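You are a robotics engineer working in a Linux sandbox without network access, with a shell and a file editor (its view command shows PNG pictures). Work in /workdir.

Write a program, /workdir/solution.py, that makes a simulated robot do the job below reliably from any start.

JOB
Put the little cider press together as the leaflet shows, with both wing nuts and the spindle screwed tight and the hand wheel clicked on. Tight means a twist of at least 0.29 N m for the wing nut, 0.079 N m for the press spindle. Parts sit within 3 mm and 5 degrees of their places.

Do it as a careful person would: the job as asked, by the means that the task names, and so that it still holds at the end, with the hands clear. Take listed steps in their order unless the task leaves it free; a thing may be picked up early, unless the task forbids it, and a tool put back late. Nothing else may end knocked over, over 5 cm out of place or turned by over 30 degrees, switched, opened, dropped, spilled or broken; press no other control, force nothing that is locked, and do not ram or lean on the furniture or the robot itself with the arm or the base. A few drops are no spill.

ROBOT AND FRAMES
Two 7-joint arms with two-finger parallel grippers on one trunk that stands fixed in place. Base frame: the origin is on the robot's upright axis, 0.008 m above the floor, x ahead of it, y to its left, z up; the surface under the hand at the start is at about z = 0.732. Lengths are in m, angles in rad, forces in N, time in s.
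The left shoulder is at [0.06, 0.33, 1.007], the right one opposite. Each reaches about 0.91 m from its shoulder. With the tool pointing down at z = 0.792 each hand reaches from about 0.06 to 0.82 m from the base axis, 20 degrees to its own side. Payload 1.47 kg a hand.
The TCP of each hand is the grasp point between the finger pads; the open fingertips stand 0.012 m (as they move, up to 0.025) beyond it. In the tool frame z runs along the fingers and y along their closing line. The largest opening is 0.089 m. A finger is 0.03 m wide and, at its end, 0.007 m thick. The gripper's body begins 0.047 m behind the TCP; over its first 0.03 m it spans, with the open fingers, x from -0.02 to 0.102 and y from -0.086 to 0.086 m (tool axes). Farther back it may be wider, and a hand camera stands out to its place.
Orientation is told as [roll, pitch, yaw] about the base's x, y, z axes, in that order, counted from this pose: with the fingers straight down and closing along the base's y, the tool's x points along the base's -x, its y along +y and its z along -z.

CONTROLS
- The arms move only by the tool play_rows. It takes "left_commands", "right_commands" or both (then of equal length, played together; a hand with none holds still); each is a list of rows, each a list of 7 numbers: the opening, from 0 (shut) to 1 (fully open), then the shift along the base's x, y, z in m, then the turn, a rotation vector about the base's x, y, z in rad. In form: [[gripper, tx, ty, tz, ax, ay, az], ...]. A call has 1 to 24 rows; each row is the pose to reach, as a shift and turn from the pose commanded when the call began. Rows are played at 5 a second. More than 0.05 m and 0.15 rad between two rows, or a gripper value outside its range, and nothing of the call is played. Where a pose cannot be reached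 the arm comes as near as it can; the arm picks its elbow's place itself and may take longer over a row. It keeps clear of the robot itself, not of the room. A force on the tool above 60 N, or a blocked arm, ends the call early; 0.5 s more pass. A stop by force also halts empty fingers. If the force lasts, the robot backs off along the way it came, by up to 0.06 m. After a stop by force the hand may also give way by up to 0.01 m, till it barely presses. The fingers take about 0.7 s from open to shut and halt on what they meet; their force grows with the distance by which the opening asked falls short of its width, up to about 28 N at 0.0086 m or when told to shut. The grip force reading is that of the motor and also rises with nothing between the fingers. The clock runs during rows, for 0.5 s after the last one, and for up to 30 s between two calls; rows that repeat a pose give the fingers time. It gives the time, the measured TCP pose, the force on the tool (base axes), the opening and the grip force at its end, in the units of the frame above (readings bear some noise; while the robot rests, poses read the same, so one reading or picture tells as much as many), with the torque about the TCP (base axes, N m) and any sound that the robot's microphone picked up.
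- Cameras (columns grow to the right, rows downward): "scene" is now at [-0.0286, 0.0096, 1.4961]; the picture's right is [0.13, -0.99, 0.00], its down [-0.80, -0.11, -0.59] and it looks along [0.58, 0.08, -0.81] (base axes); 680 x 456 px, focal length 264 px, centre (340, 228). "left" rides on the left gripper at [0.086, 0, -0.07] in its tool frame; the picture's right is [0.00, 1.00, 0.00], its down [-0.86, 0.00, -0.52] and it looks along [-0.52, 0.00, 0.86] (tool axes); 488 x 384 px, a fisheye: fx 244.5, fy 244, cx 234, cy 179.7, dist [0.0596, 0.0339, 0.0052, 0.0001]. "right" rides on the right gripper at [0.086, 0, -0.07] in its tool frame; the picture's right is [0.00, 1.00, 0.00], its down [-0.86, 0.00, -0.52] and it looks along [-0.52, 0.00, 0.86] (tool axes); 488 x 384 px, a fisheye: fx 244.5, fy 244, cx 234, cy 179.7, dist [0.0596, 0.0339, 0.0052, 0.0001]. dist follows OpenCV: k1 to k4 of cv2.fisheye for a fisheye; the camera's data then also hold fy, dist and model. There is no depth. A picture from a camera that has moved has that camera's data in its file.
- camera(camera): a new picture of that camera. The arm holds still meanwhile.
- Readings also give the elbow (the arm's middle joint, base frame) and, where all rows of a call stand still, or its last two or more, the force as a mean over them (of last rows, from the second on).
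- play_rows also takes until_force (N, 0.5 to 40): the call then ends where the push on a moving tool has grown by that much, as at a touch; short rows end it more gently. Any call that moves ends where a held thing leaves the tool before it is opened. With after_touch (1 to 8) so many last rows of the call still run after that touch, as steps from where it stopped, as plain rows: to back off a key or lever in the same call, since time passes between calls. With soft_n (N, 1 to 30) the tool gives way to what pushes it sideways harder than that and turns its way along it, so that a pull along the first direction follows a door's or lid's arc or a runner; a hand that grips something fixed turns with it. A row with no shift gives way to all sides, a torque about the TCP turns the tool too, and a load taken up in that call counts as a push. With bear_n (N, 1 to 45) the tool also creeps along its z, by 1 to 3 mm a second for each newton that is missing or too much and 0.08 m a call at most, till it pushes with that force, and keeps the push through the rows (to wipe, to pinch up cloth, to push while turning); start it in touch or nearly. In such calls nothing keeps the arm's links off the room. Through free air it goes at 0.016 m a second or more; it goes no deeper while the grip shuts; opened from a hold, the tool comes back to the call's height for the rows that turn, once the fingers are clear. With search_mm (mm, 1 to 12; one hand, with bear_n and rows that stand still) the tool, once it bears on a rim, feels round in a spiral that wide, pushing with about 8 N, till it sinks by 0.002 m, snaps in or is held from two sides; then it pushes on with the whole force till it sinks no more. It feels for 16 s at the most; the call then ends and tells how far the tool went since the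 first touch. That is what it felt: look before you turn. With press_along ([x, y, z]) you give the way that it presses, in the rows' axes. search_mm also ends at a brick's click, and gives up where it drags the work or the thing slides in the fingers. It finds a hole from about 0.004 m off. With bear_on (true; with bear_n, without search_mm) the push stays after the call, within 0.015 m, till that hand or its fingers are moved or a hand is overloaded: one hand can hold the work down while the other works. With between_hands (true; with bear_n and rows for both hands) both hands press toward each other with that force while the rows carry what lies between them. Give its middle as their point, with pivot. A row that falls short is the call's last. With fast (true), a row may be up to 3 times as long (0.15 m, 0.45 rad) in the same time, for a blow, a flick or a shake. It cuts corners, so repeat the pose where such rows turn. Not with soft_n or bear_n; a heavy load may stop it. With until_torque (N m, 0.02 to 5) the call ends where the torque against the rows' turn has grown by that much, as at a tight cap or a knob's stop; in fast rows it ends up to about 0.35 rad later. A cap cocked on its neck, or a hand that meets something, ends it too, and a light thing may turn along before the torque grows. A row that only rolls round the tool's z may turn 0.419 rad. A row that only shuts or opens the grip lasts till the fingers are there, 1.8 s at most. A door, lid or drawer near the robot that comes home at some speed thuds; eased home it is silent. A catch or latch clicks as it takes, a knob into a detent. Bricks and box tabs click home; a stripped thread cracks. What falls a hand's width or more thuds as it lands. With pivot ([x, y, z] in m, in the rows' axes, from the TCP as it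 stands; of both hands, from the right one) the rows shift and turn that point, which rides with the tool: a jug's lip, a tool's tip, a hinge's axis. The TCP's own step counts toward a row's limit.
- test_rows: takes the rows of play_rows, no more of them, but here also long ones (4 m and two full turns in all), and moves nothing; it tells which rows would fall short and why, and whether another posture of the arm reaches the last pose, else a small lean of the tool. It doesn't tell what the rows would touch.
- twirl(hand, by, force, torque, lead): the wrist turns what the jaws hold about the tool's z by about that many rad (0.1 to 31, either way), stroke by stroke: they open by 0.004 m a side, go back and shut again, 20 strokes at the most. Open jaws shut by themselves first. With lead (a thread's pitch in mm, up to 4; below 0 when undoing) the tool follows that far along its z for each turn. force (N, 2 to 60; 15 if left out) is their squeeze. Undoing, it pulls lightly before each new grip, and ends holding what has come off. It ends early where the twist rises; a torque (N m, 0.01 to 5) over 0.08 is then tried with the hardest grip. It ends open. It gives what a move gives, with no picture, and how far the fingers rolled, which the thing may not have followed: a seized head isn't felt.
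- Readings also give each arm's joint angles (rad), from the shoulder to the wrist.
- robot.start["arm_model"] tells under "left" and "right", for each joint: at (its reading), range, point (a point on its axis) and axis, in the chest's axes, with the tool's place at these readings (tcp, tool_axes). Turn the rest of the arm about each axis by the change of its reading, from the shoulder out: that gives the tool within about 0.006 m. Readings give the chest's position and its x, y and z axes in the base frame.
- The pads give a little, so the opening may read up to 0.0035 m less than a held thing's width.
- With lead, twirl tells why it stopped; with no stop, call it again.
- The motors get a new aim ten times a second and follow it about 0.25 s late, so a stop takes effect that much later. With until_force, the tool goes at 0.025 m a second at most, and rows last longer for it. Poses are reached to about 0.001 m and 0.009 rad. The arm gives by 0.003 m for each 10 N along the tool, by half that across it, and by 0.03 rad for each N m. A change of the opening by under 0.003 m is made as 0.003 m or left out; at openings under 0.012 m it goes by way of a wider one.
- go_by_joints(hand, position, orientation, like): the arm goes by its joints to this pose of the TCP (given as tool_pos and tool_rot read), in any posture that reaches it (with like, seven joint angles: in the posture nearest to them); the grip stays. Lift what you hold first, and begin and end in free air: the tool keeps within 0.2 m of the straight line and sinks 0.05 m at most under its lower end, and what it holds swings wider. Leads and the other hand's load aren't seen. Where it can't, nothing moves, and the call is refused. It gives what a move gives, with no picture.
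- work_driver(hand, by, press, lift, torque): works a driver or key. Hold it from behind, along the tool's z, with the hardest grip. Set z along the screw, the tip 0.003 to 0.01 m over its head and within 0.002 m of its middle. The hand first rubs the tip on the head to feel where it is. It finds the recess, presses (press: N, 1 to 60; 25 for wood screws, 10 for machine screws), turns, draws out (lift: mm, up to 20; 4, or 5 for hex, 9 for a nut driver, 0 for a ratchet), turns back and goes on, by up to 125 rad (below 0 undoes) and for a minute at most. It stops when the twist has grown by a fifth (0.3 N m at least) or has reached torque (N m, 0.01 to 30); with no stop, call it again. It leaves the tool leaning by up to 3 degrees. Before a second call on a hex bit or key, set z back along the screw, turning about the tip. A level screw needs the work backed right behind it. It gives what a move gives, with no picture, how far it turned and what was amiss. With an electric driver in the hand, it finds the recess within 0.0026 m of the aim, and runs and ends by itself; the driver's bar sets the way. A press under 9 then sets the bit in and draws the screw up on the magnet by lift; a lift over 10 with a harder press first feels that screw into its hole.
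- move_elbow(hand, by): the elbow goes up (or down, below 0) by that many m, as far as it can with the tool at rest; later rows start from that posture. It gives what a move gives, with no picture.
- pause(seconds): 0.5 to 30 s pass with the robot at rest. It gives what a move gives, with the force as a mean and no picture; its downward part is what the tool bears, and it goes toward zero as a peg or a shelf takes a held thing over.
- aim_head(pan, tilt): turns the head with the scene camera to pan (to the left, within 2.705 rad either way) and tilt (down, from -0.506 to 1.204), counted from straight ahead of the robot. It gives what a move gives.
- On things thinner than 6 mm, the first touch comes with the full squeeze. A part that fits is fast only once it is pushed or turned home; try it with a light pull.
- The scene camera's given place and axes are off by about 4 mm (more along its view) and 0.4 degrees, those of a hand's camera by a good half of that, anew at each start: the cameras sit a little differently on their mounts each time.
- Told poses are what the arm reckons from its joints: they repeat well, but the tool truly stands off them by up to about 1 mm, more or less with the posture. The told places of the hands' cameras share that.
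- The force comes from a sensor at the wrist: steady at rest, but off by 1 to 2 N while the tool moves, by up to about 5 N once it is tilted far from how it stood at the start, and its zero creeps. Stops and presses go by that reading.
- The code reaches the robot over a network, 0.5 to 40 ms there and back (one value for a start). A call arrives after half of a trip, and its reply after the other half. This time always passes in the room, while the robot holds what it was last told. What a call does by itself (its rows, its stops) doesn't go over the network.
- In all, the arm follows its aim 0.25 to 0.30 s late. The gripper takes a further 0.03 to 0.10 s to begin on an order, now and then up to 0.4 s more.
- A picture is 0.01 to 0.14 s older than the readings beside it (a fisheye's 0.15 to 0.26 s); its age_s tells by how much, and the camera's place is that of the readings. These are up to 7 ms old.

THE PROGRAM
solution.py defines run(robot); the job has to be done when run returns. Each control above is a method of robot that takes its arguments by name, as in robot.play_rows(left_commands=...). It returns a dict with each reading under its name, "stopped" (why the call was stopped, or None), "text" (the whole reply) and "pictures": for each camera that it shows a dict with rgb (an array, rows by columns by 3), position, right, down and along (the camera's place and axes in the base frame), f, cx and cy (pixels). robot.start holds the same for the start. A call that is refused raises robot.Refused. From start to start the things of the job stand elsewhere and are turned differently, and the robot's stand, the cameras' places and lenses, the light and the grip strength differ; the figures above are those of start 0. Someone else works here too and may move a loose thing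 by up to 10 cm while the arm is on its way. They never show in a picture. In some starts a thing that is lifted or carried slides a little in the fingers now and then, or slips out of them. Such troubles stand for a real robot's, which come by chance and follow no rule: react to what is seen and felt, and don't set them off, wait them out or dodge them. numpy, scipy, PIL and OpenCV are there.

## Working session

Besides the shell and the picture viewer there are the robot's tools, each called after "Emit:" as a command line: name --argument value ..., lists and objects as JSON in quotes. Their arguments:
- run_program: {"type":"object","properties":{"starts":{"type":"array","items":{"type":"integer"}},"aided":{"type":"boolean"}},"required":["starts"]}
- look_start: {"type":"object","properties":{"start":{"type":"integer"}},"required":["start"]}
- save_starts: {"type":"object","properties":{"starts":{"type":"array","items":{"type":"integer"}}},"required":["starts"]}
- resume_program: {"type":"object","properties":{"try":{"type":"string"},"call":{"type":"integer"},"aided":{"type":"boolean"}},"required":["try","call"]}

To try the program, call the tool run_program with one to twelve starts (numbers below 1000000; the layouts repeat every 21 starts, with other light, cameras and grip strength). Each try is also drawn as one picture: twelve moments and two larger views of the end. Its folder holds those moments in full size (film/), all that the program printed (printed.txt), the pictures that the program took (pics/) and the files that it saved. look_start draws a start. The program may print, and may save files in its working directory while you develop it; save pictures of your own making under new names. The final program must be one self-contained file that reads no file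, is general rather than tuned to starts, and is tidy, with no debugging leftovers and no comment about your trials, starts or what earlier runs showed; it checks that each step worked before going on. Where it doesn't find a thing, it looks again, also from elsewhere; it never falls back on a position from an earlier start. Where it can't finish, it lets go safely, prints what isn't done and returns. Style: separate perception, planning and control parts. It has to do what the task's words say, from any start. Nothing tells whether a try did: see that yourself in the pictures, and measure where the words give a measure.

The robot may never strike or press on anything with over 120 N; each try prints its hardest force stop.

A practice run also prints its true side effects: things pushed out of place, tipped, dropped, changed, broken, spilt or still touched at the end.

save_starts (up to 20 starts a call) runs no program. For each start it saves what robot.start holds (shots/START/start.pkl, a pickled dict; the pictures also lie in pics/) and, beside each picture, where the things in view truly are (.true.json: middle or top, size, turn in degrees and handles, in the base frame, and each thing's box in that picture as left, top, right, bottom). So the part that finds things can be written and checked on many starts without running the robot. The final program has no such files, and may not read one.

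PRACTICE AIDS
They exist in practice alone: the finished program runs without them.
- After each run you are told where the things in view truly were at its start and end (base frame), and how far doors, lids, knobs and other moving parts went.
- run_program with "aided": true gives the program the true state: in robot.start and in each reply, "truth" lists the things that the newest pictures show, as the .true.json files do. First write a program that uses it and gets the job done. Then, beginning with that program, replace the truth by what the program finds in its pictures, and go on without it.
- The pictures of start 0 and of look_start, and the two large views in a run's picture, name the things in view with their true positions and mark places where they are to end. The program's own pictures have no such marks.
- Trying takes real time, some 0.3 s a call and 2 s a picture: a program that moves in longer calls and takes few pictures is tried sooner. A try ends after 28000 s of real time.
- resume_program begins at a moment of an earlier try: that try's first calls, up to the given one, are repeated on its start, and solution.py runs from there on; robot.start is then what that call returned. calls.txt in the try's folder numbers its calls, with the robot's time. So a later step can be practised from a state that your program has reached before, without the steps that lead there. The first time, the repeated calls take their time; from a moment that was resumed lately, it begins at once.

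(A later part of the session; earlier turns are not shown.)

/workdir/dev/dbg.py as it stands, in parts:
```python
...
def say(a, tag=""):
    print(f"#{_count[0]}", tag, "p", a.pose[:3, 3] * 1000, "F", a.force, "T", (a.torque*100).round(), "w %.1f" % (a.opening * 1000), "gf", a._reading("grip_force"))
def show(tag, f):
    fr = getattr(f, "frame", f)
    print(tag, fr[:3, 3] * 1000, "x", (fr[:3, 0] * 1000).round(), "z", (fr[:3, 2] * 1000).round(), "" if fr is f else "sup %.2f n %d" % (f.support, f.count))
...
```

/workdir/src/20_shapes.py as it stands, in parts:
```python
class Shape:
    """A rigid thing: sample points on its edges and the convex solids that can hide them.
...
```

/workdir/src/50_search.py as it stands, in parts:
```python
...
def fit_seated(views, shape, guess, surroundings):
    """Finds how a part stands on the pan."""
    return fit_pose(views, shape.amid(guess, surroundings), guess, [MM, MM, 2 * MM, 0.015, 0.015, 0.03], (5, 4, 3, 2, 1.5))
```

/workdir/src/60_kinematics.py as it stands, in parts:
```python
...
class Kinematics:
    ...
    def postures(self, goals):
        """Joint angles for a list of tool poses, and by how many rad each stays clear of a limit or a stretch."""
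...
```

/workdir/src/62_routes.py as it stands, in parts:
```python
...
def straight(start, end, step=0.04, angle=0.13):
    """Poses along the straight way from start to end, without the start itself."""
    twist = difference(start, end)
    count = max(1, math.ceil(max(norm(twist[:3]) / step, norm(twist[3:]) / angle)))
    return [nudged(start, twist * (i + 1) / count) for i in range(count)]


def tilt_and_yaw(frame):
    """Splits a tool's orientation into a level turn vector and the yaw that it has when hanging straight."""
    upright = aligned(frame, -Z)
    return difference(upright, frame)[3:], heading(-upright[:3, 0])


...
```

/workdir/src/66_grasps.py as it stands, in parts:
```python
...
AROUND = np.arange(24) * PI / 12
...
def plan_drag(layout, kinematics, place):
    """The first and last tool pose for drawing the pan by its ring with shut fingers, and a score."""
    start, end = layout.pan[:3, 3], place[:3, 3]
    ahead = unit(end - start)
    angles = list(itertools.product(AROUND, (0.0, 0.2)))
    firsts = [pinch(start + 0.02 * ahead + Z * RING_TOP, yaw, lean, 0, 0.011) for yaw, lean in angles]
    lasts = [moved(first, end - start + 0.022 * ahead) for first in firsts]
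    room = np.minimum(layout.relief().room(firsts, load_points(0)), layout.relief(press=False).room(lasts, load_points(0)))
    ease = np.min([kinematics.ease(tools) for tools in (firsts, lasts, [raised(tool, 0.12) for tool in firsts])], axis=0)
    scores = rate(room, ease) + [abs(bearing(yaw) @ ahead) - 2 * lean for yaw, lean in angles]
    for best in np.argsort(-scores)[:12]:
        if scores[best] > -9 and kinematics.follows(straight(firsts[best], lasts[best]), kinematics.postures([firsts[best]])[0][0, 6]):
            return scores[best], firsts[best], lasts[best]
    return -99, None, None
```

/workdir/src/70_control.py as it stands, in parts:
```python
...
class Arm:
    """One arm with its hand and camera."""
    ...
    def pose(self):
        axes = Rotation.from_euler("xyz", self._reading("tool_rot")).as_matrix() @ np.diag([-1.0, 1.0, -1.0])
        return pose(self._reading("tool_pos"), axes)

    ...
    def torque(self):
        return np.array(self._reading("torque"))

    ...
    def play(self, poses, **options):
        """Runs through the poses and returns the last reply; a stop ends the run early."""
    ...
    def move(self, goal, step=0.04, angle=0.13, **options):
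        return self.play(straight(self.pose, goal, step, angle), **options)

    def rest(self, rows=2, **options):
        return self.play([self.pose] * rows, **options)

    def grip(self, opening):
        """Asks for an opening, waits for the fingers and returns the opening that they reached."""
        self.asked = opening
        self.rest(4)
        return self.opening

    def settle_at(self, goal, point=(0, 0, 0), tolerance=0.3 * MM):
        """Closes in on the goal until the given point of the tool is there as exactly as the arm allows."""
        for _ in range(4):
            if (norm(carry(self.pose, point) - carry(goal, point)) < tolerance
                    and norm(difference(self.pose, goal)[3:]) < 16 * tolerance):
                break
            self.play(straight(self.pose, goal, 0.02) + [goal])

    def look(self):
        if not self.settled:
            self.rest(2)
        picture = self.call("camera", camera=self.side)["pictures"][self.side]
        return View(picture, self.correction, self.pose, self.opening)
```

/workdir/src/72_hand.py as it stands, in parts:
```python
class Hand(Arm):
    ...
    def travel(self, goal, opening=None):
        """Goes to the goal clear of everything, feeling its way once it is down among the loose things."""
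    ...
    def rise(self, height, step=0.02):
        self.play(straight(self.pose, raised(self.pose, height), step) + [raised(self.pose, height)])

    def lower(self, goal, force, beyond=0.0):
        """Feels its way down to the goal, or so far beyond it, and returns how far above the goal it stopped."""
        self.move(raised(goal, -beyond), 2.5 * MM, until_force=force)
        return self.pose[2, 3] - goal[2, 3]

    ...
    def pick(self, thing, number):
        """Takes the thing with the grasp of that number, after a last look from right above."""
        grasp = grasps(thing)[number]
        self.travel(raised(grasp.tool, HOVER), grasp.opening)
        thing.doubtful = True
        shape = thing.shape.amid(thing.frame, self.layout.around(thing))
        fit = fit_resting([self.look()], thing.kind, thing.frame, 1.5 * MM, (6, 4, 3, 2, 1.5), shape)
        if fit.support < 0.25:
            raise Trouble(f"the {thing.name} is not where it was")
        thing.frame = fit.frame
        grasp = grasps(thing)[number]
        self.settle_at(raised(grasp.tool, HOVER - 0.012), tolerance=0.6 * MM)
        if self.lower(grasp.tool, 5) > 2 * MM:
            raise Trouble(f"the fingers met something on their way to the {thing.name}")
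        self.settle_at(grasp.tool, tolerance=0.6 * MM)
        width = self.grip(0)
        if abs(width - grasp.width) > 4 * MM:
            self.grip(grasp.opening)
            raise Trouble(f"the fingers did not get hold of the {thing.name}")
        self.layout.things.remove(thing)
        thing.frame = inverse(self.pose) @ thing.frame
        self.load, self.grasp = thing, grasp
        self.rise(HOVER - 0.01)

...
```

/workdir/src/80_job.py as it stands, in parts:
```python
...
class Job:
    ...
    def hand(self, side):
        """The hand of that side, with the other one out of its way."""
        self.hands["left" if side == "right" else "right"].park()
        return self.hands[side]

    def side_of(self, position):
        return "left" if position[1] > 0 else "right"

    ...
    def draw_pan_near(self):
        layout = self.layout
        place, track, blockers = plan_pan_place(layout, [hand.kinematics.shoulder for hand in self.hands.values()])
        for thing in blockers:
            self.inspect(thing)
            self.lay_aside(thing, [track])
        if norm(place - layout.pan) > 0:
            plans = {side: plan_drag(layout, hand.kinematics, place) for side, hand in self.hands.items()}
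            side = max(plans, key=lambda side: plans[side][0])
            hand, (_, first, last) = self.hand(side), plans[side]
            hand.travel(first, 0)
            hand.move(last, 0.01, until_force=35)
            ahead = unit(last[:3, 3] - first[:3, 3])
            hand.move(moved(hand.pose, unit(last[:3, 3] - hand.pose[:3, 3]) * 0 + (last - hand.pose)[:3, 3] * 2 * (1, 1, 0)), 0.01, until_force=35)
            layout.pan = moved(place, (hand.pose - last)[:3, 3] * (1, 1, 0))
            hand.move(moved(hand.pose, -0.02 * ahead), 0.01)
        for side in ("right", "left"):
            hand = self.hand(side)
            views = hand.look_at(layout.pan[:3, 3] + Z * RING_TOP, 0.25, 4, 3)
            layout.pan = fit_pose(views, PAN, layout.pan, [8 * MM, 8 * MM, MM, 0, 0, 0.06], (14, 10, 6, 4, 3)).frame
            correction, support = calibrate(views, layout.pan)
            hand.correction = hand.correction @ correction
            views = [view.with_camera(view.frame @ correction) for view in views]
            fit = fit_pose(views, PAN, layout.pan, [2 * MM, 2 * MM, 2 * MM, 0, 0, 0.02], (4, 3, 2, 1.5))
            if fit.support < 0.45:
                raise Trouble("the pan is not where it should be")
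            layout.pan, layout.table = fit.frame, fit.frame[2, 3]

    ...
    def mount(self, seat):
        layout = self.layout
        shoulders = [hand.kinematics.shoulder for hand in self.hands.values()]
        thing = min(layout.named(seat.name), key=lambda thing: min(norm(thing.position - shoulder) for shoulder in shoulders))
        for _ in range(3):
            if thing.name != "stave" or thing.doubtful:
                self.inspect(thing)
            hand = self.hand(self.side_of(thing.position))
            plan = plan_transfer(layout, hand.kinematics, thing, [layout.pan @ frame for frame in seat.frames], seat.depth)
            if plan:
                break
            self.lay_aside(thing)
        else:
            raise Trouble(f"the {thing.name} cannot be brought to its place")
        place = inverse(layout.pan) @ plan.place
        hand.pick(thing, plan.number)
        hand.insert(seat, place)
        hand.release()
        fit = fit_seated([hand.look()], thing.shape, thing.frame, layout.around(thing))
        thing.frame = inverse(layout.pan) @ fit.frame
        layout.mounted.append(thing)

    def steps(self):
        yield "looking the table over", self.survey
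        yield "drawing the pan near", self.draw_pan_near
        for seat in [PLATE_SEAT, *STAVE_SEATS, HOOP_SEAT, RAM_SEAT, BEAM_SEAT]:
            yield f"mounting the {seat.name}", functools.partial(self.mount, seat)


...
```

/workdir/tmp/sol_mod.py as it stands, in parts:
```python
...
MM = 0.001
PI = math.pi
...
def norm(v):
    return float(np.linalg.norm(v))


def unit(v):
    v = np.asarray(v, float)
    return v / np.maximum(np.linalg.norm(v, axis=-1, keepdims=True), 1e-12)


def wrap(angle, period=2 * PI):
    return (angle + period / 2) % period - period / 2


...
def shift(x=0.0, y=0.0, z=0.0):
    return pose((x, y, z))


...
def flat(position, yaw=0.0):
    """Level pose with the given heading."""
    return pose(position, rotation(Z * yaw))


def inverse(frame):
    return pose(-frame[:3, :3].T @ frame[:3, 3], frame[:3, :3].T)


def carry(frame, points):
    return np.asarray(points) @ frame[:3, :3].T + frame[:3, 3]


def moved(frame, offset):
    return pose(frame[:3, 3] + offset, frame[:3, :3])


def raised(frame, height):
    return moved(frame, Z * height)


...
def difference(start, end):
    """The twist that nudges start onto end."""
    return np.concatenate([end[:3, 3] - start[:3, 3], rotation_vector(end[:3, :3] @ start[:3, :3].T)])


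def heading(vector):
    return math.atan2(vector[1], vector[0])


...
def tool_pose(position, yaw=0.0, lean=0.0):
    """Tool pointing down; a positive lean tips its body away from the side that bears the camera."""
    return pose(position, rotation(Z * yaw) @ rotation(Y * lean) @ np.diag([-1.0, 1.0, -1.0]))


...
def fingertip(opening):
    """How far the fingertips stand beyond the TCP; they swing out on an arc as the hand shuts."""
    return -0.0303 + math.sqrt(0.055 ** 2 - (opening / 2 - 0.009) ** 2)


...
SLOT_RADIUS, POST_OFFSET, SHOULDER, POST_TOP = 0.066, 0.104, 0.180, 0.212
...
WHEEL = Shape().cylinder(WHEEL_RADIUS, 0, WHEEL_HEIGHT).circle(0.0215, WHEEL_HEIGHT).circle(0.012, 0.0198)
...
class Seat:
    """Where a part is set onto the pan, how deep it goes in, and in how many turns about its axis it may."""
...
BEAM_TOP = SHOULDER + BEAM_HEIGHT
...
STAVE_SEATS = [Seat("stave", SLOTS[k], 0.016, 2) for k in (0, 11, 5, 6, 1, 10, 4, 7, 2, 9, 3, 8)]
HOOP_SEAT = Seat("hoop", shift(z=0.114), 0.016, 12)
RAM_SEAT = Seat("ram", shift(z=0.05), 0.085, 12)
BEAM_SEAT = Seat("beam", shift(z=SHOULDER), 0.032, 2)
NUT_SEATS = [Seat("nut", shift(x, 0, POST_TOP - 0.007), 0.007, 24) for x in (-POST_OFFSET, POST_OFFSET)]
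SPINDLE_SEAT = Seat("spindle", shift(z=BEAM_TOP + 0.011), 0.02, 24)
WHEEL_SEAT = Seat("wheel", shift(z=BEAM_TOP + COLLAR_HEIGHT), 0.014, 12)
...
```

```bash
cd /workdir && python3 - <<'E'
def sub(f,a,b):
    s=open(f).read(); assert s.count(a)==1,(f,a,s.count(a)); open(f,'w').write(s.replace(a,b))
sub('src/35_kinds.py','HOOP_SEAT = Seat("hoop", shift(z=0.114), 0.016, 12)','HOOP_SEAT = Seat("hoop", shift(z=0.122), 0.008, 12)')
sub('src/35_kinds.py','Seat("ram", shift(z=0.05), 0.085, 12)','Seat("ram", shift(z=0.036), 0.098, 12)')
sub('src/70_control.py','''tolerance=0.3 * MM):''','''tolerance=0.4 * MM):''')
sub('src/70_control.py','''        for _ in range(4):
            if (norm(carry(self.pose, point) - carry(goal, point)) < tolerance
                    and norm(difference(self.pose, goal)[3:]) < 16 * tolerance):
                break
            self.play(straight(self.pose, goal, 0.02) + [goal])
''','''        for _ in range(3):
            miss = carry(goal, point) - carry(self.pose, point)
            if norm(miss * (1, 1, 0.5)) < tolerance and norm(difference(self.pose, goal)[3:]) < 0.012:
                break
            self.play(straight(self.pose, goal, 0.02) + [goal])
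''')
sub('src/72_hand.py','tolerance=0.6 * MM)\n        if self.lower','tolerance=0.8 * MM)\n        if self.lower')
sub('src/72_hand.py','self.settle_at(grasp.tool, tolerance=0.6 * MM)','self.settle_at(grasp.tool, tolerance=0.9 * MM)')
s=open('src/80_job.py').read()
a=s.index('            hand.move(last, 0.01, until_force=35)'); b=s.index('        for side in ("right", "left"):')
s=s[:a]+'''            hand.move(last, 0.008, bear_n=3)
            layout.pan = moved(place, (hand.pose - last)[:3, 3] * (1, 1, 0))
            hand.move(moved(hand.pose, 0.02 * unit(first[:3, 3] - last[:3, 3]) + 0.004 * Z), 0.01)
'''+s[b:]
open('src/80_job.py','w').write(s)
sub('src/66_grasps.py','yaw, lean, 0, 0.011)','yaw, lean, 0, 0.013)')
E
cat > tmp/x2.py <<'E'
SKIP=('plate','stave','hoop','ram')
_settle=Arm.settle_at
def _s(self,goal,point=(0,0,0),tolerance=.4*MM):
    out=[]
    for _ in range(4):
        out.append((carry(goal,point)-carry(self.pose,point))*1000); self.play(straight(self.pose,goal,.02)+[goal])
    print('   settle',*out[1:],(carry(goal,point)-carry(self.pose,point))*1000)
Arm.settle_at=_s
def yawof(h): return tilt_and_yaw(h.pose)[1]
def spin(h,by,step=.39,**k):
    P=h.pose; y=yawof(h); n=int(np.ceil(abs(by)/step)); r=h.play([tool_pose(P[:3,3],y+by*t) for t in np.arange(1,n+1)/n],**k); return r,wrap(yawof(h)-y-by)+by
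def curve(h,step,limit,n=40):
    tot=0; out=[]
    for k in range(n):
        r,d=spin(h,-step); tot-=d; out.append('%.2f:%.2f'%(tot,h.torque[2]))
        if abs(h.torque[2])>limit or h.roll>2.8: break
    print('   curve',*out); say(h)
def screw(job,side,thing,width,opening,tip,stop,limit):
    L=job.layout; h=job.hand(side); f=L.pan@thing.frame; show('part',f); c=f[:3,3].copy(); c[:2]=carry(L.pan,(round(thing.frame[0,3]/POST_OFFSET)*POST_OFFSET,0,0))[:2]
    opts=[tool_pose(c+Z*(tip+fingertip(width)),heading(f[:3,0])+k*PI) for k in range(2)] if thing.name=='nut' else [tool_pose(c+Z*(tip+fingertip(width)),y) for y in AROUND]
    a,e=h.kinematics.postures(opts); print(a[:,6],e); g=opts[int(np.argmin(np.where(e>0,abs(a[:,6]+1.6),9)))]
    h.travel(raised(g,.04),opening); v=h.look(); fit=fit_seated([v],thing.shape,f,Shape()); show('part',fit); g=raised(g,fit.frame[2,3]-f[2,3]); h.lower(g,4); z0=h.pose[2,3]
    for k in range(14):
        h.grip(0); t0=h.torque[2]; r,d=spin(h,-PI,bear_n=3,until_torque=stop); print('stroke %.2f dz %.1f roll %.2f t0 %.2f'%(d,(h.pose[2,3]-z0)*1000,h.roll,t0),end=' '); say(h)
        if r['stopped']: break
        h.grip(opening); spin(h,PI)
    if h.roll>1: h.grip(opening); spin(h,PI); h.grip(0)
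    curve(h,.05,limit); h.grip(opening); h.rise(.04); fit=fit_seated([h.look()],thing.shape,pose(carry(L.pan,(0,0,0))*(0,0,1)+[c[0],c[1],BEAM_TOP],flat((0,0,0),yawof(h))[:3,:3]),Shape()); show('part',fit)
    thing.frame=inverse(L.pan)@fit.frame
def run(robot):
    job=Job(robot); L=job.layout
    for label,step in job.steps(): step()
    for seat,limit in zip(NUT_SEATS,(.5,1.2)):
        print('== nut #',_count); job.mount(seat); th=L.mounted[-1]; screw(job,job.side_of((L.pan@th.frame)[:3,3]),th,.018,.058,.004,.08,limit)
    print('== spindle #',_count); job.mount(SPINDLE_SEAT); screw(job,'right',L.mounted[-1],.0288,.042,.004,.05,.2)
    print('== wheel #',_count); job.mount(WHEEL_SEAT); h=job.hand('right'); f=L.pan@L.mounted[-1].frame; show('wheel',f)
    g=tool_pose(f[:3,3]+Z*(.02+fingertip(0)),yawof(h)); h.travel(raised(g,.02),0); h.lower(g,3,.01); z0=h.pose[2,3]
    for F in (5,10,15,20,25,30,35,40,45):
        r=h.rest(6,bear_n=F); print(F,'dz %.1f'%((h.pose[2,3]-z0)*1000),h.force)
    h.rise(.04); h.grip(.089); show('wheel',fit_seated([h.look()],WHEEL,L.pan@WHEEL_SEAT.frame,Shape()))
E
python3 dev/build.py dev/dbg.py tmp/x2.py
```

```text
(no output)
```

Emit:
run_program --starts '[1,2,4]' --aided true

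```text
start 1: the program crashed; ended at 742 s after 452 calls; force stops 0; side effects: press wheel is still touched; picture: runs/020_start1/film.png
truly, at the start (base frame, m): press pan middle [0.608, 0.008, 0.842], turned -87.0 degrees; oak stave middle [0.661, 0.412, 0.796], turned -82.0 degrees; oak stave middle [0.716, 0.42, 0.796], turned -82.0 degrees; oak stave middle [0.667, 0.371, 0.796], turned -82.0 degrees; oak stave middle [0.722, 0.379, 0.796], turned -82.0 degrees; oak stave middle [0.673, 0.329, 0.796], turned -82.0 degrees; oak stave middle [0.728, 0.337, 0.796], turned -82.0 degrees; oak stave middle [0.679, 0.288, 0.796], turned -82.0 degrees; oak stave middle [0.734, 0.296, 0.796], turned -82.0 degrees; oak stave middle [0.685, 0.246, 0.796], turned -82.0 degrees; oak stave middle [0.74, 0.254, 0.796], turned -82.0 degrees; oak stave middle [0.69, 0.205, 0.796], turned -82.0 degrees; oak stave middle [0.746, 0.212, 0.796], turned -82.0 degrees; drain plate middle [0.493, 0.432, 0.746], turned 124.0 degrees; basket hoop middle [0.541, 0.261, 0.746], turned -85.0 degrees; press ram middle [0.635, -0.191, 0.795], turned -93.0 degrees
truly, at the end (base frame, m): press pan middle [0.492, 0.013, 0.842], turned -89.0 degrees; oak stave middle [0.661, 0.412, 0.796], turned -82.0 degrees; oak stave middle [0.716, 0.42, 0.796], turned -82.0 degrees; oak stave middle [0.667, 0.371, 0.796], turned -82.0 degrees; oak stave middle [0.722, 0.379, 0.796], turned -82.0 degrees; oak stave middle [0.673, 0.329, 0.796], turned -82.0 degrees; oak stave middle [0.728, 0.337, 0.796], turned -82.0 degrees; oak stave middle [0.679, 0.288, 0.796], turned -82.0 degrees; oak stave middle [0.734, 0.296, 0.796], turned -82.0 degrees; oak stave middle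 [0.685, 0.246, 0.796], turned -82.0 degrees; oak stave middle [0.74, 0.254, 0.796], turned -82.0 degrees; oak stave middle [0.69, 0.205, 0.796], turned -82.0 degrees; oak stave middle [0.746, 0.212, 0.796], turned -82.0 degrees; drain plate middle [0.493, 0.432, 0.746], turned 124.0 degrees; basket hoop middle [0.541, 0.261, 0.746], turned -85.0 degrees; press ram middle [0.635, -0.191, 0.795], turned -93.0 degrees
.6] T [-7.  4.  2.] w 28.8 gf 28.3
   fit_seated  v0403r sup 0.25 n 149 at [505.2  14.8 929.5] d [ 0.4  0.7 -2.2] [-0.4  0.2  0. ]
part [505.2  14.8 929.5] x [-843. -538.    6.] z [   3.    7. 1000.] sup 0.25 n 149
== wheel # [403]
   fit_closely wheel v0407r v0411r sup 0.62 n 436 at [ 634.2 -346.3  746. ] d [-0.1 -0.2  1.3] [1.  1.7 0. ]
   fit_resting wheel v0415r sup 0.54 n 243 at [ 634.5 -346.6  745.9] d [ 0.3 -0.2 -0. ] [ 1.5 -0.8 -0. ]
   settle [ 0.2 -0.5 -0.1] [ 0.1  0.8 -0.4] [ 0.5 -0.1  0.9] [-0.8 -0.1 -0.2]
   #420 lower 5N left 0.2 dxy [0.1 0.3] F [-0.4 -0.4  0.1]
   settle [0.1 0.1 0. ] [ 0.2 -0.1  0. ] [ 0.2 -0.1  0. ] [ 0.3 -0.   0.1]
   #425 shut 56.0 F [-0.1  0.2  0.2] tilt 3
   fit_held  v0428r sup 0.51 n 231 at [ 0.3  0.2 24. ] d [0.1 0.4 1.2] [-0.  2.  0.]
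   fit_press  v0428r sup 0.71 n 649 at [504.2  14.1 735.6] d [-0.6  0.1  0.9] [ 0.   0.  -0.4]
   settle [ 0.7 -0.1  0.6] [-0.2 -0.3 -0.3] [ 0.6  0.2 -0.2] [-0.4 -0.2  0.2]
   #433 lower 5N left 10.4 dxy [0.7 0.6] F [-0.2  0.1  0.9]
   fit_held  v0436r sup 0.51 n 231 at [ 0.2  0.1 24.1] d [-0.1 -0.1  0. ] [ 0.  1. -0.]
   fit_press  v0436r sup 0.73 n 652 at [504.8  15.1 736. ] d [0.6 1.  0.3] [0. 0. 0.]
   settle [-0.1  0.3  0.1] [0.1 0.1 0.4] [ 0.1  0.2 -0.3] [-0.7 -0.2 -0.1]
   #441 lower 5N left 9.8 dxy [0.2 0.3] F [0.4 0.5 0.5]
   fit_held  v0445r sup 0.52 n 228 at [-0.3  0.3 22.7] d [-0.5  0.3 -1.4] [ 0.   0.3 -0. ]
   fit_press  v0445r sup 0.70 n 677 at [503.6  15.1 735.2] d [-1.2  0.  -0.7] [ 0.   0.  -0.6]
   settle [-0.5  1.1  0.4] [ 0.7 -0.  -0.4] [-0.1 -0.2 -0.1] [-0.2 -0.1  0.3]
   #450 lower 5N left 10.6 dxy [0.4 0.5] F [-0.3 -0.1  1. ]
   #451 r ! stopped in row 8 (right hand): it sank and bears again, or is held from two sides; the commanded pose is now the measured one
Traceback (most recent call last):
  File "solution.py", line 1740, in run
    print('== wheel #',_count); job.mount(WHEEL_SEAT); h=job.hand('right'); f=L.pan@L.mounted[-1].frame; show('wheel',f)
                                ~~~~~~~~~^^^^^^^^^^^^
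  File "solution.py", line 1617, in mount
    hand.insert(seat, place)
    ~~~~~~~~~~~^^^^^^^^^^^^^
  File "solution.py", line 1508, in insert
    raise Trouble(f"the {self.load.name} does not go in")
<run_path>.Trouble: the wheel does not go in

start 2: the program crashed; ended at 312 s after 143 calls; force stops 0; side effects: none; picture: runs/020_start2/film.png
truly, at the start (base frame, m): press pan middle [0.628, 0.007, 0.848], turned -83.0 degrees; oak stave middle [0.672, 0.403, 0.802], turned -85.0 degrees; oak stave middle [0.727, 0.407, 0.802], turned -85.0 degrees; oak stave middle [0.675, 0.361, 0.802], turned -85.0 degrees; oak stave middle [0.731, 0.365, 0.802], turned -85.0 degrees; oak stave middle [0.679, 0.319, 0.802], turned -85.0 degrees; oak stave middle [0.734, 0.324, 0.802], turned -85.0 degrees; oak stave middle [0.682, 0.277, 0.802], turned -85.0 degrees; oak stave middle [0.738, 0.282, 0.802], turned -85.0 degrees; oak stave middle [0.685, 0.235, 0.802], turned -85.0 degrees; oak stave middle [0.741, 0.24, 0.802], turned -85.0 degrees; oak stave middle [0.689, 0.193, 0.802], turned -85.0 degrees; oak stave middle [0.745, 0.198, 0.802], turned -85.0 degrees; drain plate middle [0.456, 0.429, 0.752], turned 179.0 degrees; basket hoop middle [0.502, 0.236, 0.752], turned 83.0 degrees; press ram middle [0.674, -0.19, 0.801], turned -177.0 degrees
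truly, at the end (base frame, m): press pan middle [0.506, 0.02, 0.848], turned -78.0 degrees; oak stave middle [0.672, 0.403, 0.802], turned -85.0 degrees; oak stave middle [0.727, 0.407, 0.802], turned -85.0 degrees; oak stave middle [0.675, 0.361, 0.802], turned -85.0 degrees; oak stave middle [0.731, 0.365, 0.802], turned -85.0 degrees; oak stave middle [0.679, 0.319, 0.802], turned -85.0 degrees; oak stave middle [0.734, 0.324, 0.802], turned -85.0 degrees; oak stave middle [0.682, 0.277, 0.802], turned -85.0 degrees; oak stave middle [0.738, 0.282, 0.802], turned -85.0 degrees; oak stave middle [0.685, 0.235, 0.802], turned -85.0 degrees; oak stave middle [0.741, 0.24, 0.802], turned -85.0 degrees; oak stave middle [0.689, 0.193, 0.802], turned -85.0 degrees; oak stave middle [0.745, 0.198, 0.802], turned -85.0 degrees; drain plate middle [0.456, 0.429, 0.752], turned 179.0 degrees; basket hoop middle [0.502, 0.236, 0.752], turned 83.0 degrees; press ram middle [0.674, -0.19, 0.801], turned -177.0 degrees
  0. ]
   fit_press  v0071r sup 0.79 n 308 at [516.5  23.2 740.8] d [-0.3 -0.2 -0.9] [0. 0. 0.]
   settle [-0.8  0.6 -0.4] [ 0.6 -0.5  0.4] [-0.6  0.3 -0.8] [ 0.4 -0.2  0.7]
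   #76 lower 5N left 17.8 dxy [0.2 0.2] F [ 0.6  0.2 -2.7]
   fit_held  v0079r sup 0.77 n 112 at [-0.8 -0.3 26.8] d [-0.3 -0.2  0.1] [-0.  -1.6  0.1]
   fit_press  v0079r sup 0.77 n 311 at [517.3  23.7 741.2] d [0.9 0.6 0.4] [ 0.   0.  -0.1]
   settle [-0.1  0.8 -0.3] [ 0.1 -0.4  0.5] [ 0.1 -0.2 -0.3] [-0.  -0.4  0.3]
   #84 lower 5N left 2.6 dxy [ 0.8 -0.3] F [ 0.   0.2 -2.1]
   fit_seated  v0087r sup 0.74 n 160 at [518.   24.1 923.8] d [-0.   0.6 -0. ] [0.1 0.  0.1]
== nut # [87]
   fit_closely nut v0091r v0095r sup 0.55 n 286 at [ 694.3 -333.9  759.7] d [ 0.2 -0.1  0.3] [0.9 1.1 0.3]
   fit_resting nut v0100r sup 0.68 n 134 at [ 694.4 -332.9  760.4] d [0.1 1.  0.7] [ 0.7 -0.2  0.1]
   settle [ 0.2 -0.4  0.6] [-0.3  0.5 -0.7] [-0.  -0.4  0.4] [-0.  -0.4  0.3]
   #105 lower 5N left -0.1 dxy [0.  0.1] F [0.  0.2 0.2]
   settle [-0.1  0.4 -0.2] [-0.1  0.3 -0.2] [-0.   0.3 -0.2] [-0.  -0.6 -0.2]
   #110 shut 22.4 F [0.  0.3 0.3] tilt 9
   fit_held  v0115r sup 0.50 n 106 at [ 5.4 10.9 17.9] d [-0.4 -0.1 -0.5] [ 0.  -1.3 -0.4]
   #116 lower 3N left 2.1 dxy [0.5 0.1] F [-0.2  0.2  0.9]
   fit_closely nut v0122r v0127r sup 0.70 n 286 at [ 478.4 -364.6  750.5] d [-2.2 -4.7 -2.2] [ 13.  -11.3   6.7]
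   fit_resting nut v0132r sup 0.67 n 141 at [ 478.1 -364.5  750.8] d [-0.3  0.1  0.3] [-0.3  0.5 -0.4]
   settle [-0.3  0.1  0.4] [-0.1  0.1  0.4] [ 0.   0.1 -0.5] [ 0.  -0.1  0.3]
   #137 lower 5N left 0.7 dxy [-0.1  0.4] F [0.3 0.2 0.1]
   settle [ 0.  -0.3  0.1] [0.1 0.7 0.1] [ 0.4 -0.2  0.3] [0.1 0.2 0.1]
   #142 shut 30.8 F [ 0.9  2.9 13.2] tilt 8
Traceback (most recent call last):
  File "solution.py", line 1738, in run
    print('== nut #',_count); job.mount(seat); th=L.mounted[-1]; screw(job,job.side_of((L.pan@th.frame)[:3,3]),th,.018,.058,.004,.08,limit)
                              ~~~~~~~~~^^^^^^
  File "solution.py", line 1616, in mount
    hand.pick(thing, plan.number)
    ~~~~~~~~~^^^^^^^^^^^^^^^^^^^^
  File "solution.py", line 1451, in pick
    raise Trouble(f"the fingers did not get hold of the {thing.name}")
<run_path>.Trouble: the fingers did not get hold of the nut

start 4: the program crashed; ended at 232 s after 89 calls; force stops 0; side effects: none; picture: runs/020_start4/film.png
truly, at the start (base frame, m): press pan middle [0.639, 0.069, 0.849], turned -90.0 degrees; oak stave middle [0.63, 0.466, 0.803], turned -70.0 degrees; oak stave middle [0.683, 0.485, 0.803], turned -70.0 degrees; oak stave middle [0.645, 0.426, 0.803], turned -70.0 degrees; oak stave middle [0.697, 0.445, 0.803], turned -70.0 degrees; oak stave middle [0.659, 0.387, 0.803], turned -70.0 degrees; oak stave middle [0.711, 0.406, 0.803], turned -70.0 degrees; oak stave middle [0.673, 0.347, 0.803], turned -70.0 degrees; oak stave middle [0.726, 0.366, 0.803], turned -70.0 degrees; oak stave middle [0.687, 0.308, 0.803], turned -70.0 degrees; oak stave middle [0.74, 0.327, 0.803], turned -70.0 degrees; oak stave middle [0.701, 0.268, 0.803], turned -70.0 degrees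; oak stave middle [0.754, 0.287, 0.803], turned -70.0 degrees; drain plate middle [0.403, 0.537, 0.753], turned -102.0 degrees; basket hoop middle [0.495, 0.36, 0.753], turned 105.0 degrees; press ram middle [0.622, -0.158, 0.802], turned -93.0 degrees
truly, at the end (base frame, m): press pan middle [0.466, 0.044, 0.849], turned -89.0 degrees; oak stave middle [0.63, 0.466, 0.803], turned -70.0 degrees; oak stave middle [0.683, 0.485, 0.803], turned -70.0 degrees; oak stave middle [0.645, 0.426, 0.803], turned -70.0 degrees; oak stave middle [0.697, 0.445, 0.803], turned -70.0 degrees; oak stave middle [0.659, 0.387, 0.803], turned -70.0 degrees; oak stave middle [0.711, 0.406, 0.803], turned -70.0 degrees; oak stave middle [0.673, 0.347, 0.803], turned -70.0 degrees; oak stave middle [0.726, 0.366, 0.803], turned -70.0 degrees; oak stave middle [0.687, 0.308, 0.803], turned -70.0 degrees; oak stave middle [0.74, 0.327, 0.803], turned -70.0 degrees; oak stave middle [0.701, 0.268, 0.803], turned -70.0 degrees; oak stave middle [0.754, 0.287, 0.803], turned -70.0 degrees; drain plate middle [0.403, 0.537, 0.753], turned -102.0 degrees; basket hoop middle [0.495, 0.36, 0.753], turned 105.0 degrees; press ram middle [0.622, -0.158, 0.802], turned -93.0 degrees
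 0.43 n 389 at [ 811.6 -173.4  752. ] scores [0.98, 0.87, 0.49]
   search nut sup 0.43 n 389 at [ 811.6 -173.4  752. ] scores [0.98, 0.87, 0.49]
== #19 drawing the pan near t=43 real=82
   fit_pose  v0029r v0032r v0034r v0037r sup 0.61 n 2803 at [477.5  43.1 742.9] d [ 1.7 -4.1  0.6] [0.  0.  1.1]
   calibrate [-0.5 -0.1  0.  -2.1  3.5 -0.2] 0.71
   fit_pose  v0029r v0032r v0034r v0037r sup 0.67 n 2803 at [477.4  43.  743.3] d [-0.1 -0.1  0.4] [0.  0.  0.1]
   fit_pose  v0041l v0044l v0047l v0050l sup 0.60 n 2766 at [476.4  45.  740.4] d [-1.   2.  -2.9] [0.  0.  0.2]
   calibrate [-0.1  0.4 -0.5  2.7  0.7 -0.8] 0.66
   fit_pose  v0041l v0044l v0047l v0050l sup 0.64 n 2776 at [476.4  45.  740.4] d [ 0.  -0.1 -0. ] [0.  0.  0.1]
== #50 mounting the beam t=162 real=170
   fit_closely beam v0053r v0055r sup 0.64 n 440 at [ 477.4 -199.3  744.6] d [-0.1 -0.3  1.9] [0.  0.  0.1]
   fit_resting beam v0060r sup 0.82 n 161 at [ 477.6 -199.9  745.1] d [ 0.2 -0.5  0.5] [ 0.  0. -0.]
   settle [-0.2  0.1 -0.1] [-0.2  0.  -0.1] [-0.3  0.1 -0.1] [-0.2  0.2 -0.2]
   #65 lower 5N left -0.2 dxy [-0.6  0.8] F [-0.1 -0.1  0. ]
   settle [0.4 0.5 0.2] [-0.8  0.2 -0. ] [ 0.5 -0.8  0.1] [-0.   0.4 -0. ]
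   #70 shut 30.0 F [-0.6 -0.2  0.1] tilt 0
   fit_held  v0073r sup 0.66 n 120 at [ 0.4 -0.1 29.5] d [-0.  -0.2  3.6] [-0.   0.4  0.1]
   fit_press  v0073r sup 0.74 n 303 at [476.8  42.3 741.9] d [ 0.4 -2.7  1.5] [ 0.   0.  -0.2]
   settle [ 0.2 -0.   0.2] [-0.1  0.5 -0.9] [-0.2 -0.3  1.1] [-0.5 -0.5 -1. ]
   #78 lower 5N left 3.2 dxy [0.2 0.3] F [ 0.1  0.3 -2.3]
   fit_seated  v0081r sup 0.63 n 154 at [477.2  42.8 926.8] d [0.4 0.  1.7] [ 0.   0.1 -0.1]
== nut # [81]
   fit_closely nut v0085r v0089r sup 0.43 n 187 at [ 810.9 -174.9  751.7] d [-0.7 -1.6 -0.2] [-3.4 -1.4  2.4]
Traceback (most recent call last):
  File "solution.py", line 1738, in run
    print('== nut #',_count); job.mount(seat); th=L.mounted[-1]; screw(job,job.side_of((L.pan@th.frame)[:3,3]),th,.018,.058,.004,.08,limit)
                              ~~~~~~~~~^^^^^^
  File "solution.py", line 1612, in mount
    self.lay_aside(thing)
    ~~~~~~~~~~~~~~^^^^^^^
  File "solution.py", line 1597, in lay_aside
    raise Trouble(f"the {thing.name} cannot be taken")
<run_path>.Trouble: the nut cannot be taken
```

```bash
cd /workdir && grep -v "settle" runs/020_start1/printed.txt | sed -n '22,200p' | cut -c1-420
```

```text
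== #48 mounting the beam t=149 real=155
   fit_closely beam v0051r v0053r sup 0.79 n 440 at [ 444.2 -252.4  736.7] d [ 0.2 -0.9  0.9] [ 0.   0.  -0.1]
   fit_resting beam v0057r sup 0.87 n 152 at [ 444.3 -252.3  737. ] d [0.1 0.2 0.3] [ 0.  0. -0.]
   #62 lower 5N left 0.4 dxy [0.1 0.6] F [-0.8  0.4  0.2]
   #67 shut 30.1 F [ 0.2 -0.1  0.4] tilt 0
   fit_held  v0070r sup 0.75 n 119 at [ 0.7  0.1 26.1] d [ 0.3  0.  -0.3] [0.  0.  0.1]
   fit_press  v0070r sup 0.79 n 294 at [505.3  15.2 734.9] d [-1.6 -2.  -0.9] [ 0.   0.  -0.1]
   #75 lower 5N left 20.5 dxy [0.5 0.6] F [ 0.2  1.9 -1.5]
   fit_held  v0078r sup 0.68 n 109 at [ 0.4 -0.4 26.5] d [-0.3 -0.5  0.3] [-0.  -2.1  0.2]
   fit_press  v0078r sup 0.87 n 301 at [505.4  16.1 735.4] d [0.1 0.8 0.5] [0. 0. 0.]
   #83 lower 5N left 1.8 dxy [0.1 0.2] F [-0.4  0.3 -1.9]
   fit_seated  v0086r sup 0.77 n 146 at [505.7  16.7 917.5] d [0.2 0.2 0.3] [-0.2  0.1 -0. ]
== nut # [86]
   fit_closely nut v0090r v0094r sup 0.65 n 276 at [ 765.  -235.   744.7] d [-0.  -0.7  0.7] [ 0.7 -0.8 -0.7]
   fit_resting nut v0098r sup 0.58 n 136 at [ 765.  -234.8  744.7] d [-0.   0.2  0. ] [0.3 0.2 0.1]
   #103 lower 5N left 0.3 dxy [0.1 0.7] F [-0.3 -0.1  0.2]
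   #108 shut 46.1 F [-0.1  0.3  0.3] tilt 17
   fit_held  v0114r sup 0.60 n 124 at [-22.8   0.1  13.1] d [-0.8 -0.2  0.4] [-0.   0.2  0.2]
   fit_press  v0114r sup 0.53 n 169 at [506.1  15.9 735.2] d [ 0.7 -0.2 -0.1] [ 0.  0. -0.]
   #119 lower 5N left 0.3 dxy [-0.1  0.4] F [-0.6  0.2  1. ]
   fit_seated  v0122r sup 0.68 n 137 at [508.3 -87.5 940.2] d [-0.1  0.  -0.5] [-0.2  0.  -0.4]
part [508.3 -87.5 940.2] x [-857. -515.    1.] z [   2.   -1. 1000.] 
[-0.   3.1] [ 0.9 -0.2]
   fit_seated  v0124r sup 0.64 n 149 at [508.3 -88.5 940.3] d [ 0.  -1.   0.1] [-0.  -0.   0.1]
part [508.3 -88.5 940.3] x [-856. -517.    1.] z [   1.   -1. 1000.] sup 0.64 n 149
   #125 lower 4N left 0.2 dxy [ 0.1 -1. ] F [0.  0.  0.4]
   #126 shut 17.9 F [-0.7  0.4  0.4] tilt 0
stroke -3.07 dz -0.8 roll 3.05 t0 0.01 #127  p [508.6 -87.6 968.4] F [-1.2  0.9  2.8] T [ 2. -8.  3.] w 17.9 gf 28.2
   #130 shut 17.9 F [-1.   1.1  0.5] tilt 0
stroke -3.15 dz -2.2 roll 3.06 t0 0.02 #131  p [508.6 -87.8 967. ] F [-1.3  1.7  2.6] T [-10. -10.   4.] w 17.9 gf 27.8
   #134 shut 17.9 F [-0.3 -0.1  0.3] tilt 0
stroke -3.15 dz -4.2 roll 3.05 t0 0.00 #135  p [509.  -88.3 965. ] F [-0.4  0.   2.7] T [-1.  2.  4.] w 17.9 gf 28.2
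   #138 shut 17.9 F [-0.6 -0.1  0.4] tilt 0
stroke -3.14 dz -6.3 roll 3.05 t0 0.01 #139  p [509.1 -88.  962.9] F [2.  1.8 1.8] T [-3. -8.  4.] w 17.9 gf 28.0
   #142 shut 17.9 F [-0.5  0.   0. ] tilt 0
stroke -3.15 dz -8.4 roll 3.04 t0 0.01 #143  p [508.8 -88.1 960.8] F [-0.7 -0.3  2.5] T [ -6. -10.   4.] w 17.9 gf 28.3
   #146 shut 17.9 F [-0.6  0.4  0.3] tilt 0
stroke -3.14 dz -10.6 roll 3.04 t0 0.01 #147  p [508.9 -88.  958.6] F [-1.9 -0.7  5.5] T [-9.  1.  5.] w 17.9 gf 27.6
   #150 shut 17.9 F [-0.8 -0.4  2.8] tilt 0
   #151 r ! stopped in row 3 (right hand): the torque grew by the amount asked; the commanded pose is now the measured one
stroke -0.82 dz -10.7 roll 0.73 t0 -0.01 #151  p [508.6 -87.9 958.5] F [-0.5  0.6  0.7] T [  0. -13.  -4.] w 17.9 gf 28.0
   curve 0.04:0.05 0.09:0.05 0.14:0.06 0.19:0.06 0.24:0.09 0.29:0.08 0.34:0.11 0.39:0.10 0.44:0.09 0.49:0.09 0.54:0.09 0.59:0.09 0.64:0.09 0.69:0.10 0.74:0.09 0.79:0.09 0.84:0.09 0.89:0.11 0.94:0.10 0.99:0.11 1.04:0.10 1.09:0.08 1.14:0.10 1.19:0.08 1.24:0.08 1.29:0.08 1.34:0.09 1.39:0.09 1.44:0.10 1.49:0.10 1.54:0.10 1.59:0.11 1.64:0.10 1.69:0.08 1.74:0.09 1.79:0.09 1.84:0.09 1.89:0.10 1.94:0.10 1.99:0.09
#191  p [508.4 -88.1 958.5] F [-0.5  0.2 -0.1] T [-2. -8.  9.] w 17.9 gf 27.7
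   fit_seated  v0194r sup 0.54 n 150 at [508.7 -87.6 934.7] d [0.2 0.4 2.4] [0.  0.1 2.2]
part [508.7 -87.6 934.7] x [553. 833.  -1.] z [   2.   -1. 1000.] sup 0.54 n 150
== nut # [194]
   fit_closely nut v0198r v0203r sup 0.66 n 286 at [ 768.6 -174.1  744.6] d [-0.1 -0.5  1.1] [1.6 0.6 0.1]
   fit_resting nut v0208r sup 0.66 n 136 at [ 768.5 -173.7  744.3] d [-0.2  0.4 -0.3] [0.7 0.8 0. ]
   #213 lower 5N left -0.4 dxy [0.4 0.6] F [-0.1 -0.1  0.2]
   #218 shut 46.1 F [ 0.   0.2 -0.4] tilt 34
   fit_held  v0223r sup 0.60 n 124 at [-24.7   0.1  11.2] d [-1.   0.2  0.4] [ 0.   0.6 -0.2]
   fit_press  v0223r sup 0.68 n 99 at [505.   15.9 734.8] d [-1.1 -0.  -0.4] [0.  0.  0.5]
   #228 lower 5N left 6.8 dxy [ 0.5 -0.1] F [ 0.3 -0.1  0.3]
   fit_held  v0231r sup 0.66 n 124 at [-25.4   0.1  12.2] d [-0.8 -0.   0.9] [ 0.   0.3 -0. ]
   fit_press  v0231r sup 0.67 n 110 at [505.4  15.4 734.7] d [ 0.4 -0.5 -0.1] [ 0.  0. -0.]
   #236 lower 5N left 6.9 dxy [ 0.4 -0.3] F [-0.1  0.2  0.1]
   #237 r ! stopped in row 8 (right hand): it sank and bears again, or is held from two sides; the commanded pose is now the measured one
   fit_seated  v0240r sup 0.67 n 122 at [503.6 118.2 939.1] d [-0.6  0.3 -0.7] [-0.1 -0.1  0.3]
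part [503.6 118.2 939.1] x [678. 735.  -3.] z [ -18.   20. 1000.] 
[-1.9  1.3] [0.9 0.9]
   fit_seated  v0245l sup 0.51 n 144 at [502.6 120.1 941. ] d [-1.   1.9  1.8] [-0.   0.1  0.4]
part [502.6 120.1 941. ] x [672. 741.  -5.] z [ -16.   21. 1000.] sup 0.51 n 144
   #246 lower 4N left 0.2 dxy [ 0.  -0.1] F [-0.3  0.1  0.1]
   #247 shut 17.9 F [-1.1  0.7 -0.2] tilt 0
stroke -1.20 dz -0.1 roll -3.06 t0 0.00 #248  p [501.8 120.5 969.8] F [-1.8  3.2  2.8] T [-13.  -2.   4.] w 17.9 gf 28.3
   #251 shut 17.9 F [0.7 2.5 0. ] tilt 0
stroke -3.15 dz -2.3 roll -3.05 t0 0.01 #252  p [502.6 119.9 967.6] F [0.9 1.7 2.5] T [ 2. -9.  4.] w 17.9 gf 28.3
   #255 shut 17.9 F [0.6 1.2 0.3] tilt 0
stroke -3.14 dz -4.9 roll -3.05 t0 0.00 #256  p [502.3 120.1 965. ] F [-1.8  3.7  3.7] T [-4. -1.  4.] w 17.9 gf 28.0
   #259 shut 17.9 F [0.7 3.1 0.1] tilt 0
stroke -3.14 dz -7.2 roll -3.05 t0 0.01 #260  p [501.9 119.8 962.7] F [-1.7  3.3  4.3] T [-6.  2.  3.] w 17.9 gf 28.4
   #263 shut 17.9 F [0.  0.5 0. ] tilt 0
stroke -3.15 dz -9.8 roll -3.06 t0 0.00 #264  p [502.1 119.6 960.1] F [-0.4  1.   2.6] T [-8. -3.  4.] w 17.9 gf 28.1
   #267 shut 17.9 F [0.2 1.7 2.2] tilt 0
stroke -3.14 dz -10.8 roll -3.06 t0 0.04 #268  p [501.8 119.6 959.1] F [-0.3  0.8  3. ] T [-3. -4.  1.] w 17.9 gf 27.9
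   #271 shut 17.9 F [1.2 0.8 2.6] tilt 0
   #272 l ! stopped in row 3 (left hand): the torque grew by the amount asked; the commanded pose is now the measured one
stroke -0.41 dz -10.9 roll -0.33 t0 0.00 #272  p [502.  119.5 959. ] F [1.3 0.1 0.8] T [-6. -5.  0.] w 17.9 gf 28.2
   curve 0.05:0.03 0.10:0.02 0.15:0.03 0.20:0.03 0.25:0.03 0.30:0.03 0.35:0.03 0.40:0.03 0.45:0.04 0.50:0.01 0.55:0.04 0.60:0.03 0.65:0.04 0.70:0.04 0.75:0.03 0.80:0.03 0.85:0.03 0.90:0.04 0.95:0.03 1.00:0.03 1.05:0.04 1.10:0.04 1.15:0.04 1.20:0.05 1.25:0.04 1.30:0.03 1.35:0.02 1.40:0.04 1.45:0.04 1.50:0.04 1.55:0.04 1.60:0.04 1.65:0.04 1.70:0.04 1.75:0.04 1.80:0.04 1.85:0.04 1.90:0.04 1.95:0.04 2.00:0.06
#312  p [501.6 119.7 958.9] F [-2.9  0.   0.7] T [ 8. -1.  6.] w 17.9 gf 28.0
   fit_seated  v0315l sup 0.51 n 142 at [502.9 119.7 934.8] d [0.8 0.3 3.1] [-0.   0.1  4. ]
part [502.9 119.7 934.8] x [909. 416.  -1.] z [   1.    1. 1000.] sup 0.51 n 142
== spindle # [315]
   fit_closely spindle v0321r v0325r sup 0.44 n 353 at [ 704.9 -467.6  750.2] d [ 0.1 -0.2  0.4] [ 0.8  1.7 -0.2]
   fit_resting spindle v0329r sup 0.39 n 166 at [ 705.2 -467.1  750.3] d [0.3 0.6 0.1] [ 0.6  1.1 -0.4]
   #334 lower 5N left 0.2 dxy [-0.5 -0. ] F [0.1 0.2 0.4]
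   #339 shut 28.8 F [-0.1  0.3  0. ] tilt 0
   fit_held  v0343r sup 0.61 n 119 at [-8.9  0.4 11.6] d [-0.6 -0.1 -0. ] [-0.  -0.3  0. ]
   fit_press  v0343r sup 0.62 n 82 at [504.8  14.  734.7] d [-0.6 -1.4  0. ] [0.  0.  0.6]
   #348 lower 5N left -0.2 dxy [ 0.1 -0.2] F [0.3 0.2 0.2]
   fit_seated  v0351r sup 0.55 n 131 at [505.1  14.3 942.4] d [ 0.2  0.5 -0.2] [-0.   0.6  0. ]
part [505.1  14.3 942.4] x [220. 976.   1.] z [   6.   -2. 1000.] 
[-2.5 -2.7 -3.   3.   2.8  2.5  2.2  2.   1.7  1.4  1.2  0.9  0.7  0.4  0.1 -0.1 -0.4 -0.7 -0.9 -1.2 -1.4 -1.7 -2.  -2.2] [ 0.4  0.2 -0.1 -0.1  0.2  0.4  0.7  0.9  1.   1.   1.   1.   1.   1.   1.   1.   1.   1.   1.   1.   1.   1.   0.9  0.7]
   fit_seated  v0354r sup 0.54 n 148 at [505.2  13.7 943.3] d [ 0.1 -0.5  0.9] [ 0.2 -0.3 -0. ]
part [505.2  13.7 943.3] x [220. 976.   5.] z [  -0.   -5. 1000.] sup 0.54 n 148
   #355 lower 4N left -0.0 dxy [ 0.2 -0. ] F [-0.5 -0.1  0.4]
   #356 shut 28.8 F [0.  0.3 0.5] tilt 0
   #357 r ! stopped in row 9 (right hand): the torque grew by the amount asked; the commanded pose is now the measured one
stroke -2.93 dz -1.1 roll 1.85 t0 0.00 #357  p [504.6  14.8 970.6] F [0.  1.3 1.3] T [2. 0. 0.] w 28.8 gf 27.4
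   #360 shut 28.8 F [-0.2  0.7  0.2] tilt 0
   curve 0.05:0.02 0.10:0.01 0.15:0.01 0.20:0.02 0.25:0.02 0.30:0.01 0.35:0.00 0.40:0.02 0.45:0.01 0.50:0.02 0.55:0.01 0.60:0.02 0.64:0.01 0.70:0.03 0.74:0.02 0.80:0.00 0.84:0.01 0.90:0.02 0.94:0.03 1.00:0.03 1.05:0.01 1.10:0.01 1.15:0.01 1.20:0.02 1.25:0.02 1.30:0.01 1.35:0.02 1.39:0.03 1.45:0.02 1.49:0.02 1.54:0.02 1.60:0.02 1.64:0.02 1.70:0.01 1.74:0.01 1.79:0.01 1.85:0.02 1.90:0.02 1.95:0.02 1.99:0.02
#400  p [504.5  15.2 970.3] F [-0.4  0.2  0.6] T [-7.  4.  2.] w 28.8 gf 28.3
   fit_seated  v0403r sup 0.25 n 149 at [505.2  14.8 929.5] d [ 0.4  0.7 -2.2] [-0.4  0.2  0. ]
part [505.2  14.8 929.5] x [-843. -538.    6.] z [   3.    7. 1000.] sup 0.25 n 149
== wheel # [403]
   fit_closely wheel v0407r v0411r sup 0.62 n 436 at [ 634.2 -346.3  746. ] d [-0.1 -0.2  1.3] [1.  1.7 0. ]
   fit_resting wheel v0415r sup 0.54 n 243 at [ 634.5 -346.6  745.9] d [ 0.3 -0.2 -0. ] [ 1.5 -0.8 -0. ]
   #420 lower 5N left 0.2 dxy [0.1 0.3] F [-0.4 -0.4  0.1]
   #425 shut 56.0 F [-0.1  0.2  0.2] tilt 3
   fit_held  v0428r sup 0.51 n 231 at [ 0.3  0.2 24. ] d [0.1 0.4 1.2] [-0.  2.  0.]
   fit_press  v0428r sup 0.71 n 649 at [504.2  14.1 735.6] d [-0.6  0.1  0.9] [ 0.   0.  -0.4]
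   #433 lower 5N left 10.4 dxy [0.7 0.6] F [-0.2  0.1  0.9]
   fit_held  v0436r sup 0.51 n 231 at [ 0.2  0.1 24.1] d [-0.1 -0.1  0. ] [ 0.  1. -0.]
   fit_press  v0436r sup 0.73 n 652 at [504.8  15.1 736. ] d [0.6 1.  0.3] [0. 0. 0.]
   #441 lower 5N left 9.8 dxy [0.2 0.3] F [0.4 0.5 0.5]
   fit_held  v0445r sup 0.52 n 228 at [-0.3  0.3 22.7] d [-0.5  0.3 -1.4] [ 0.   0.3 -0. ]
   fit_press  v0445r sup 0.70 n 677 at [503.6  15.1 735.2] d [-1.2  0.  -0.7] [ 0.   0.  -0.6]
   #450 lower 5N left 10.6 dxy [0.4 0.5] F [-0.3 -0.1  1. ]
   #451 r ! stopped in row 8 (right hand): it sank and bears again, or is held from two sides; the commanded pose is now the measured one
Traceback (most recent call last):
  File "solution.py", line 1740, in run
    print('== wheel #',_count); job.mount(WHEEL_SEAT); h=job.hand('right'); f=L.pan@L.mounted[-1].frame; show('wheel',f)
                                ~~~~~~~~~^^^^^^^^^^^^
  File "solution.py", line 1617, in mount
    hand.insert(seat, place)
    ~~~~~~~~~~~^^^^^^^^^^^^^
  File "solution.py", line 1508, in insert
    raise Trouble(f"the {self.load.name} does not go in")
<run_path>.Trouble: the wheel does not go in
```

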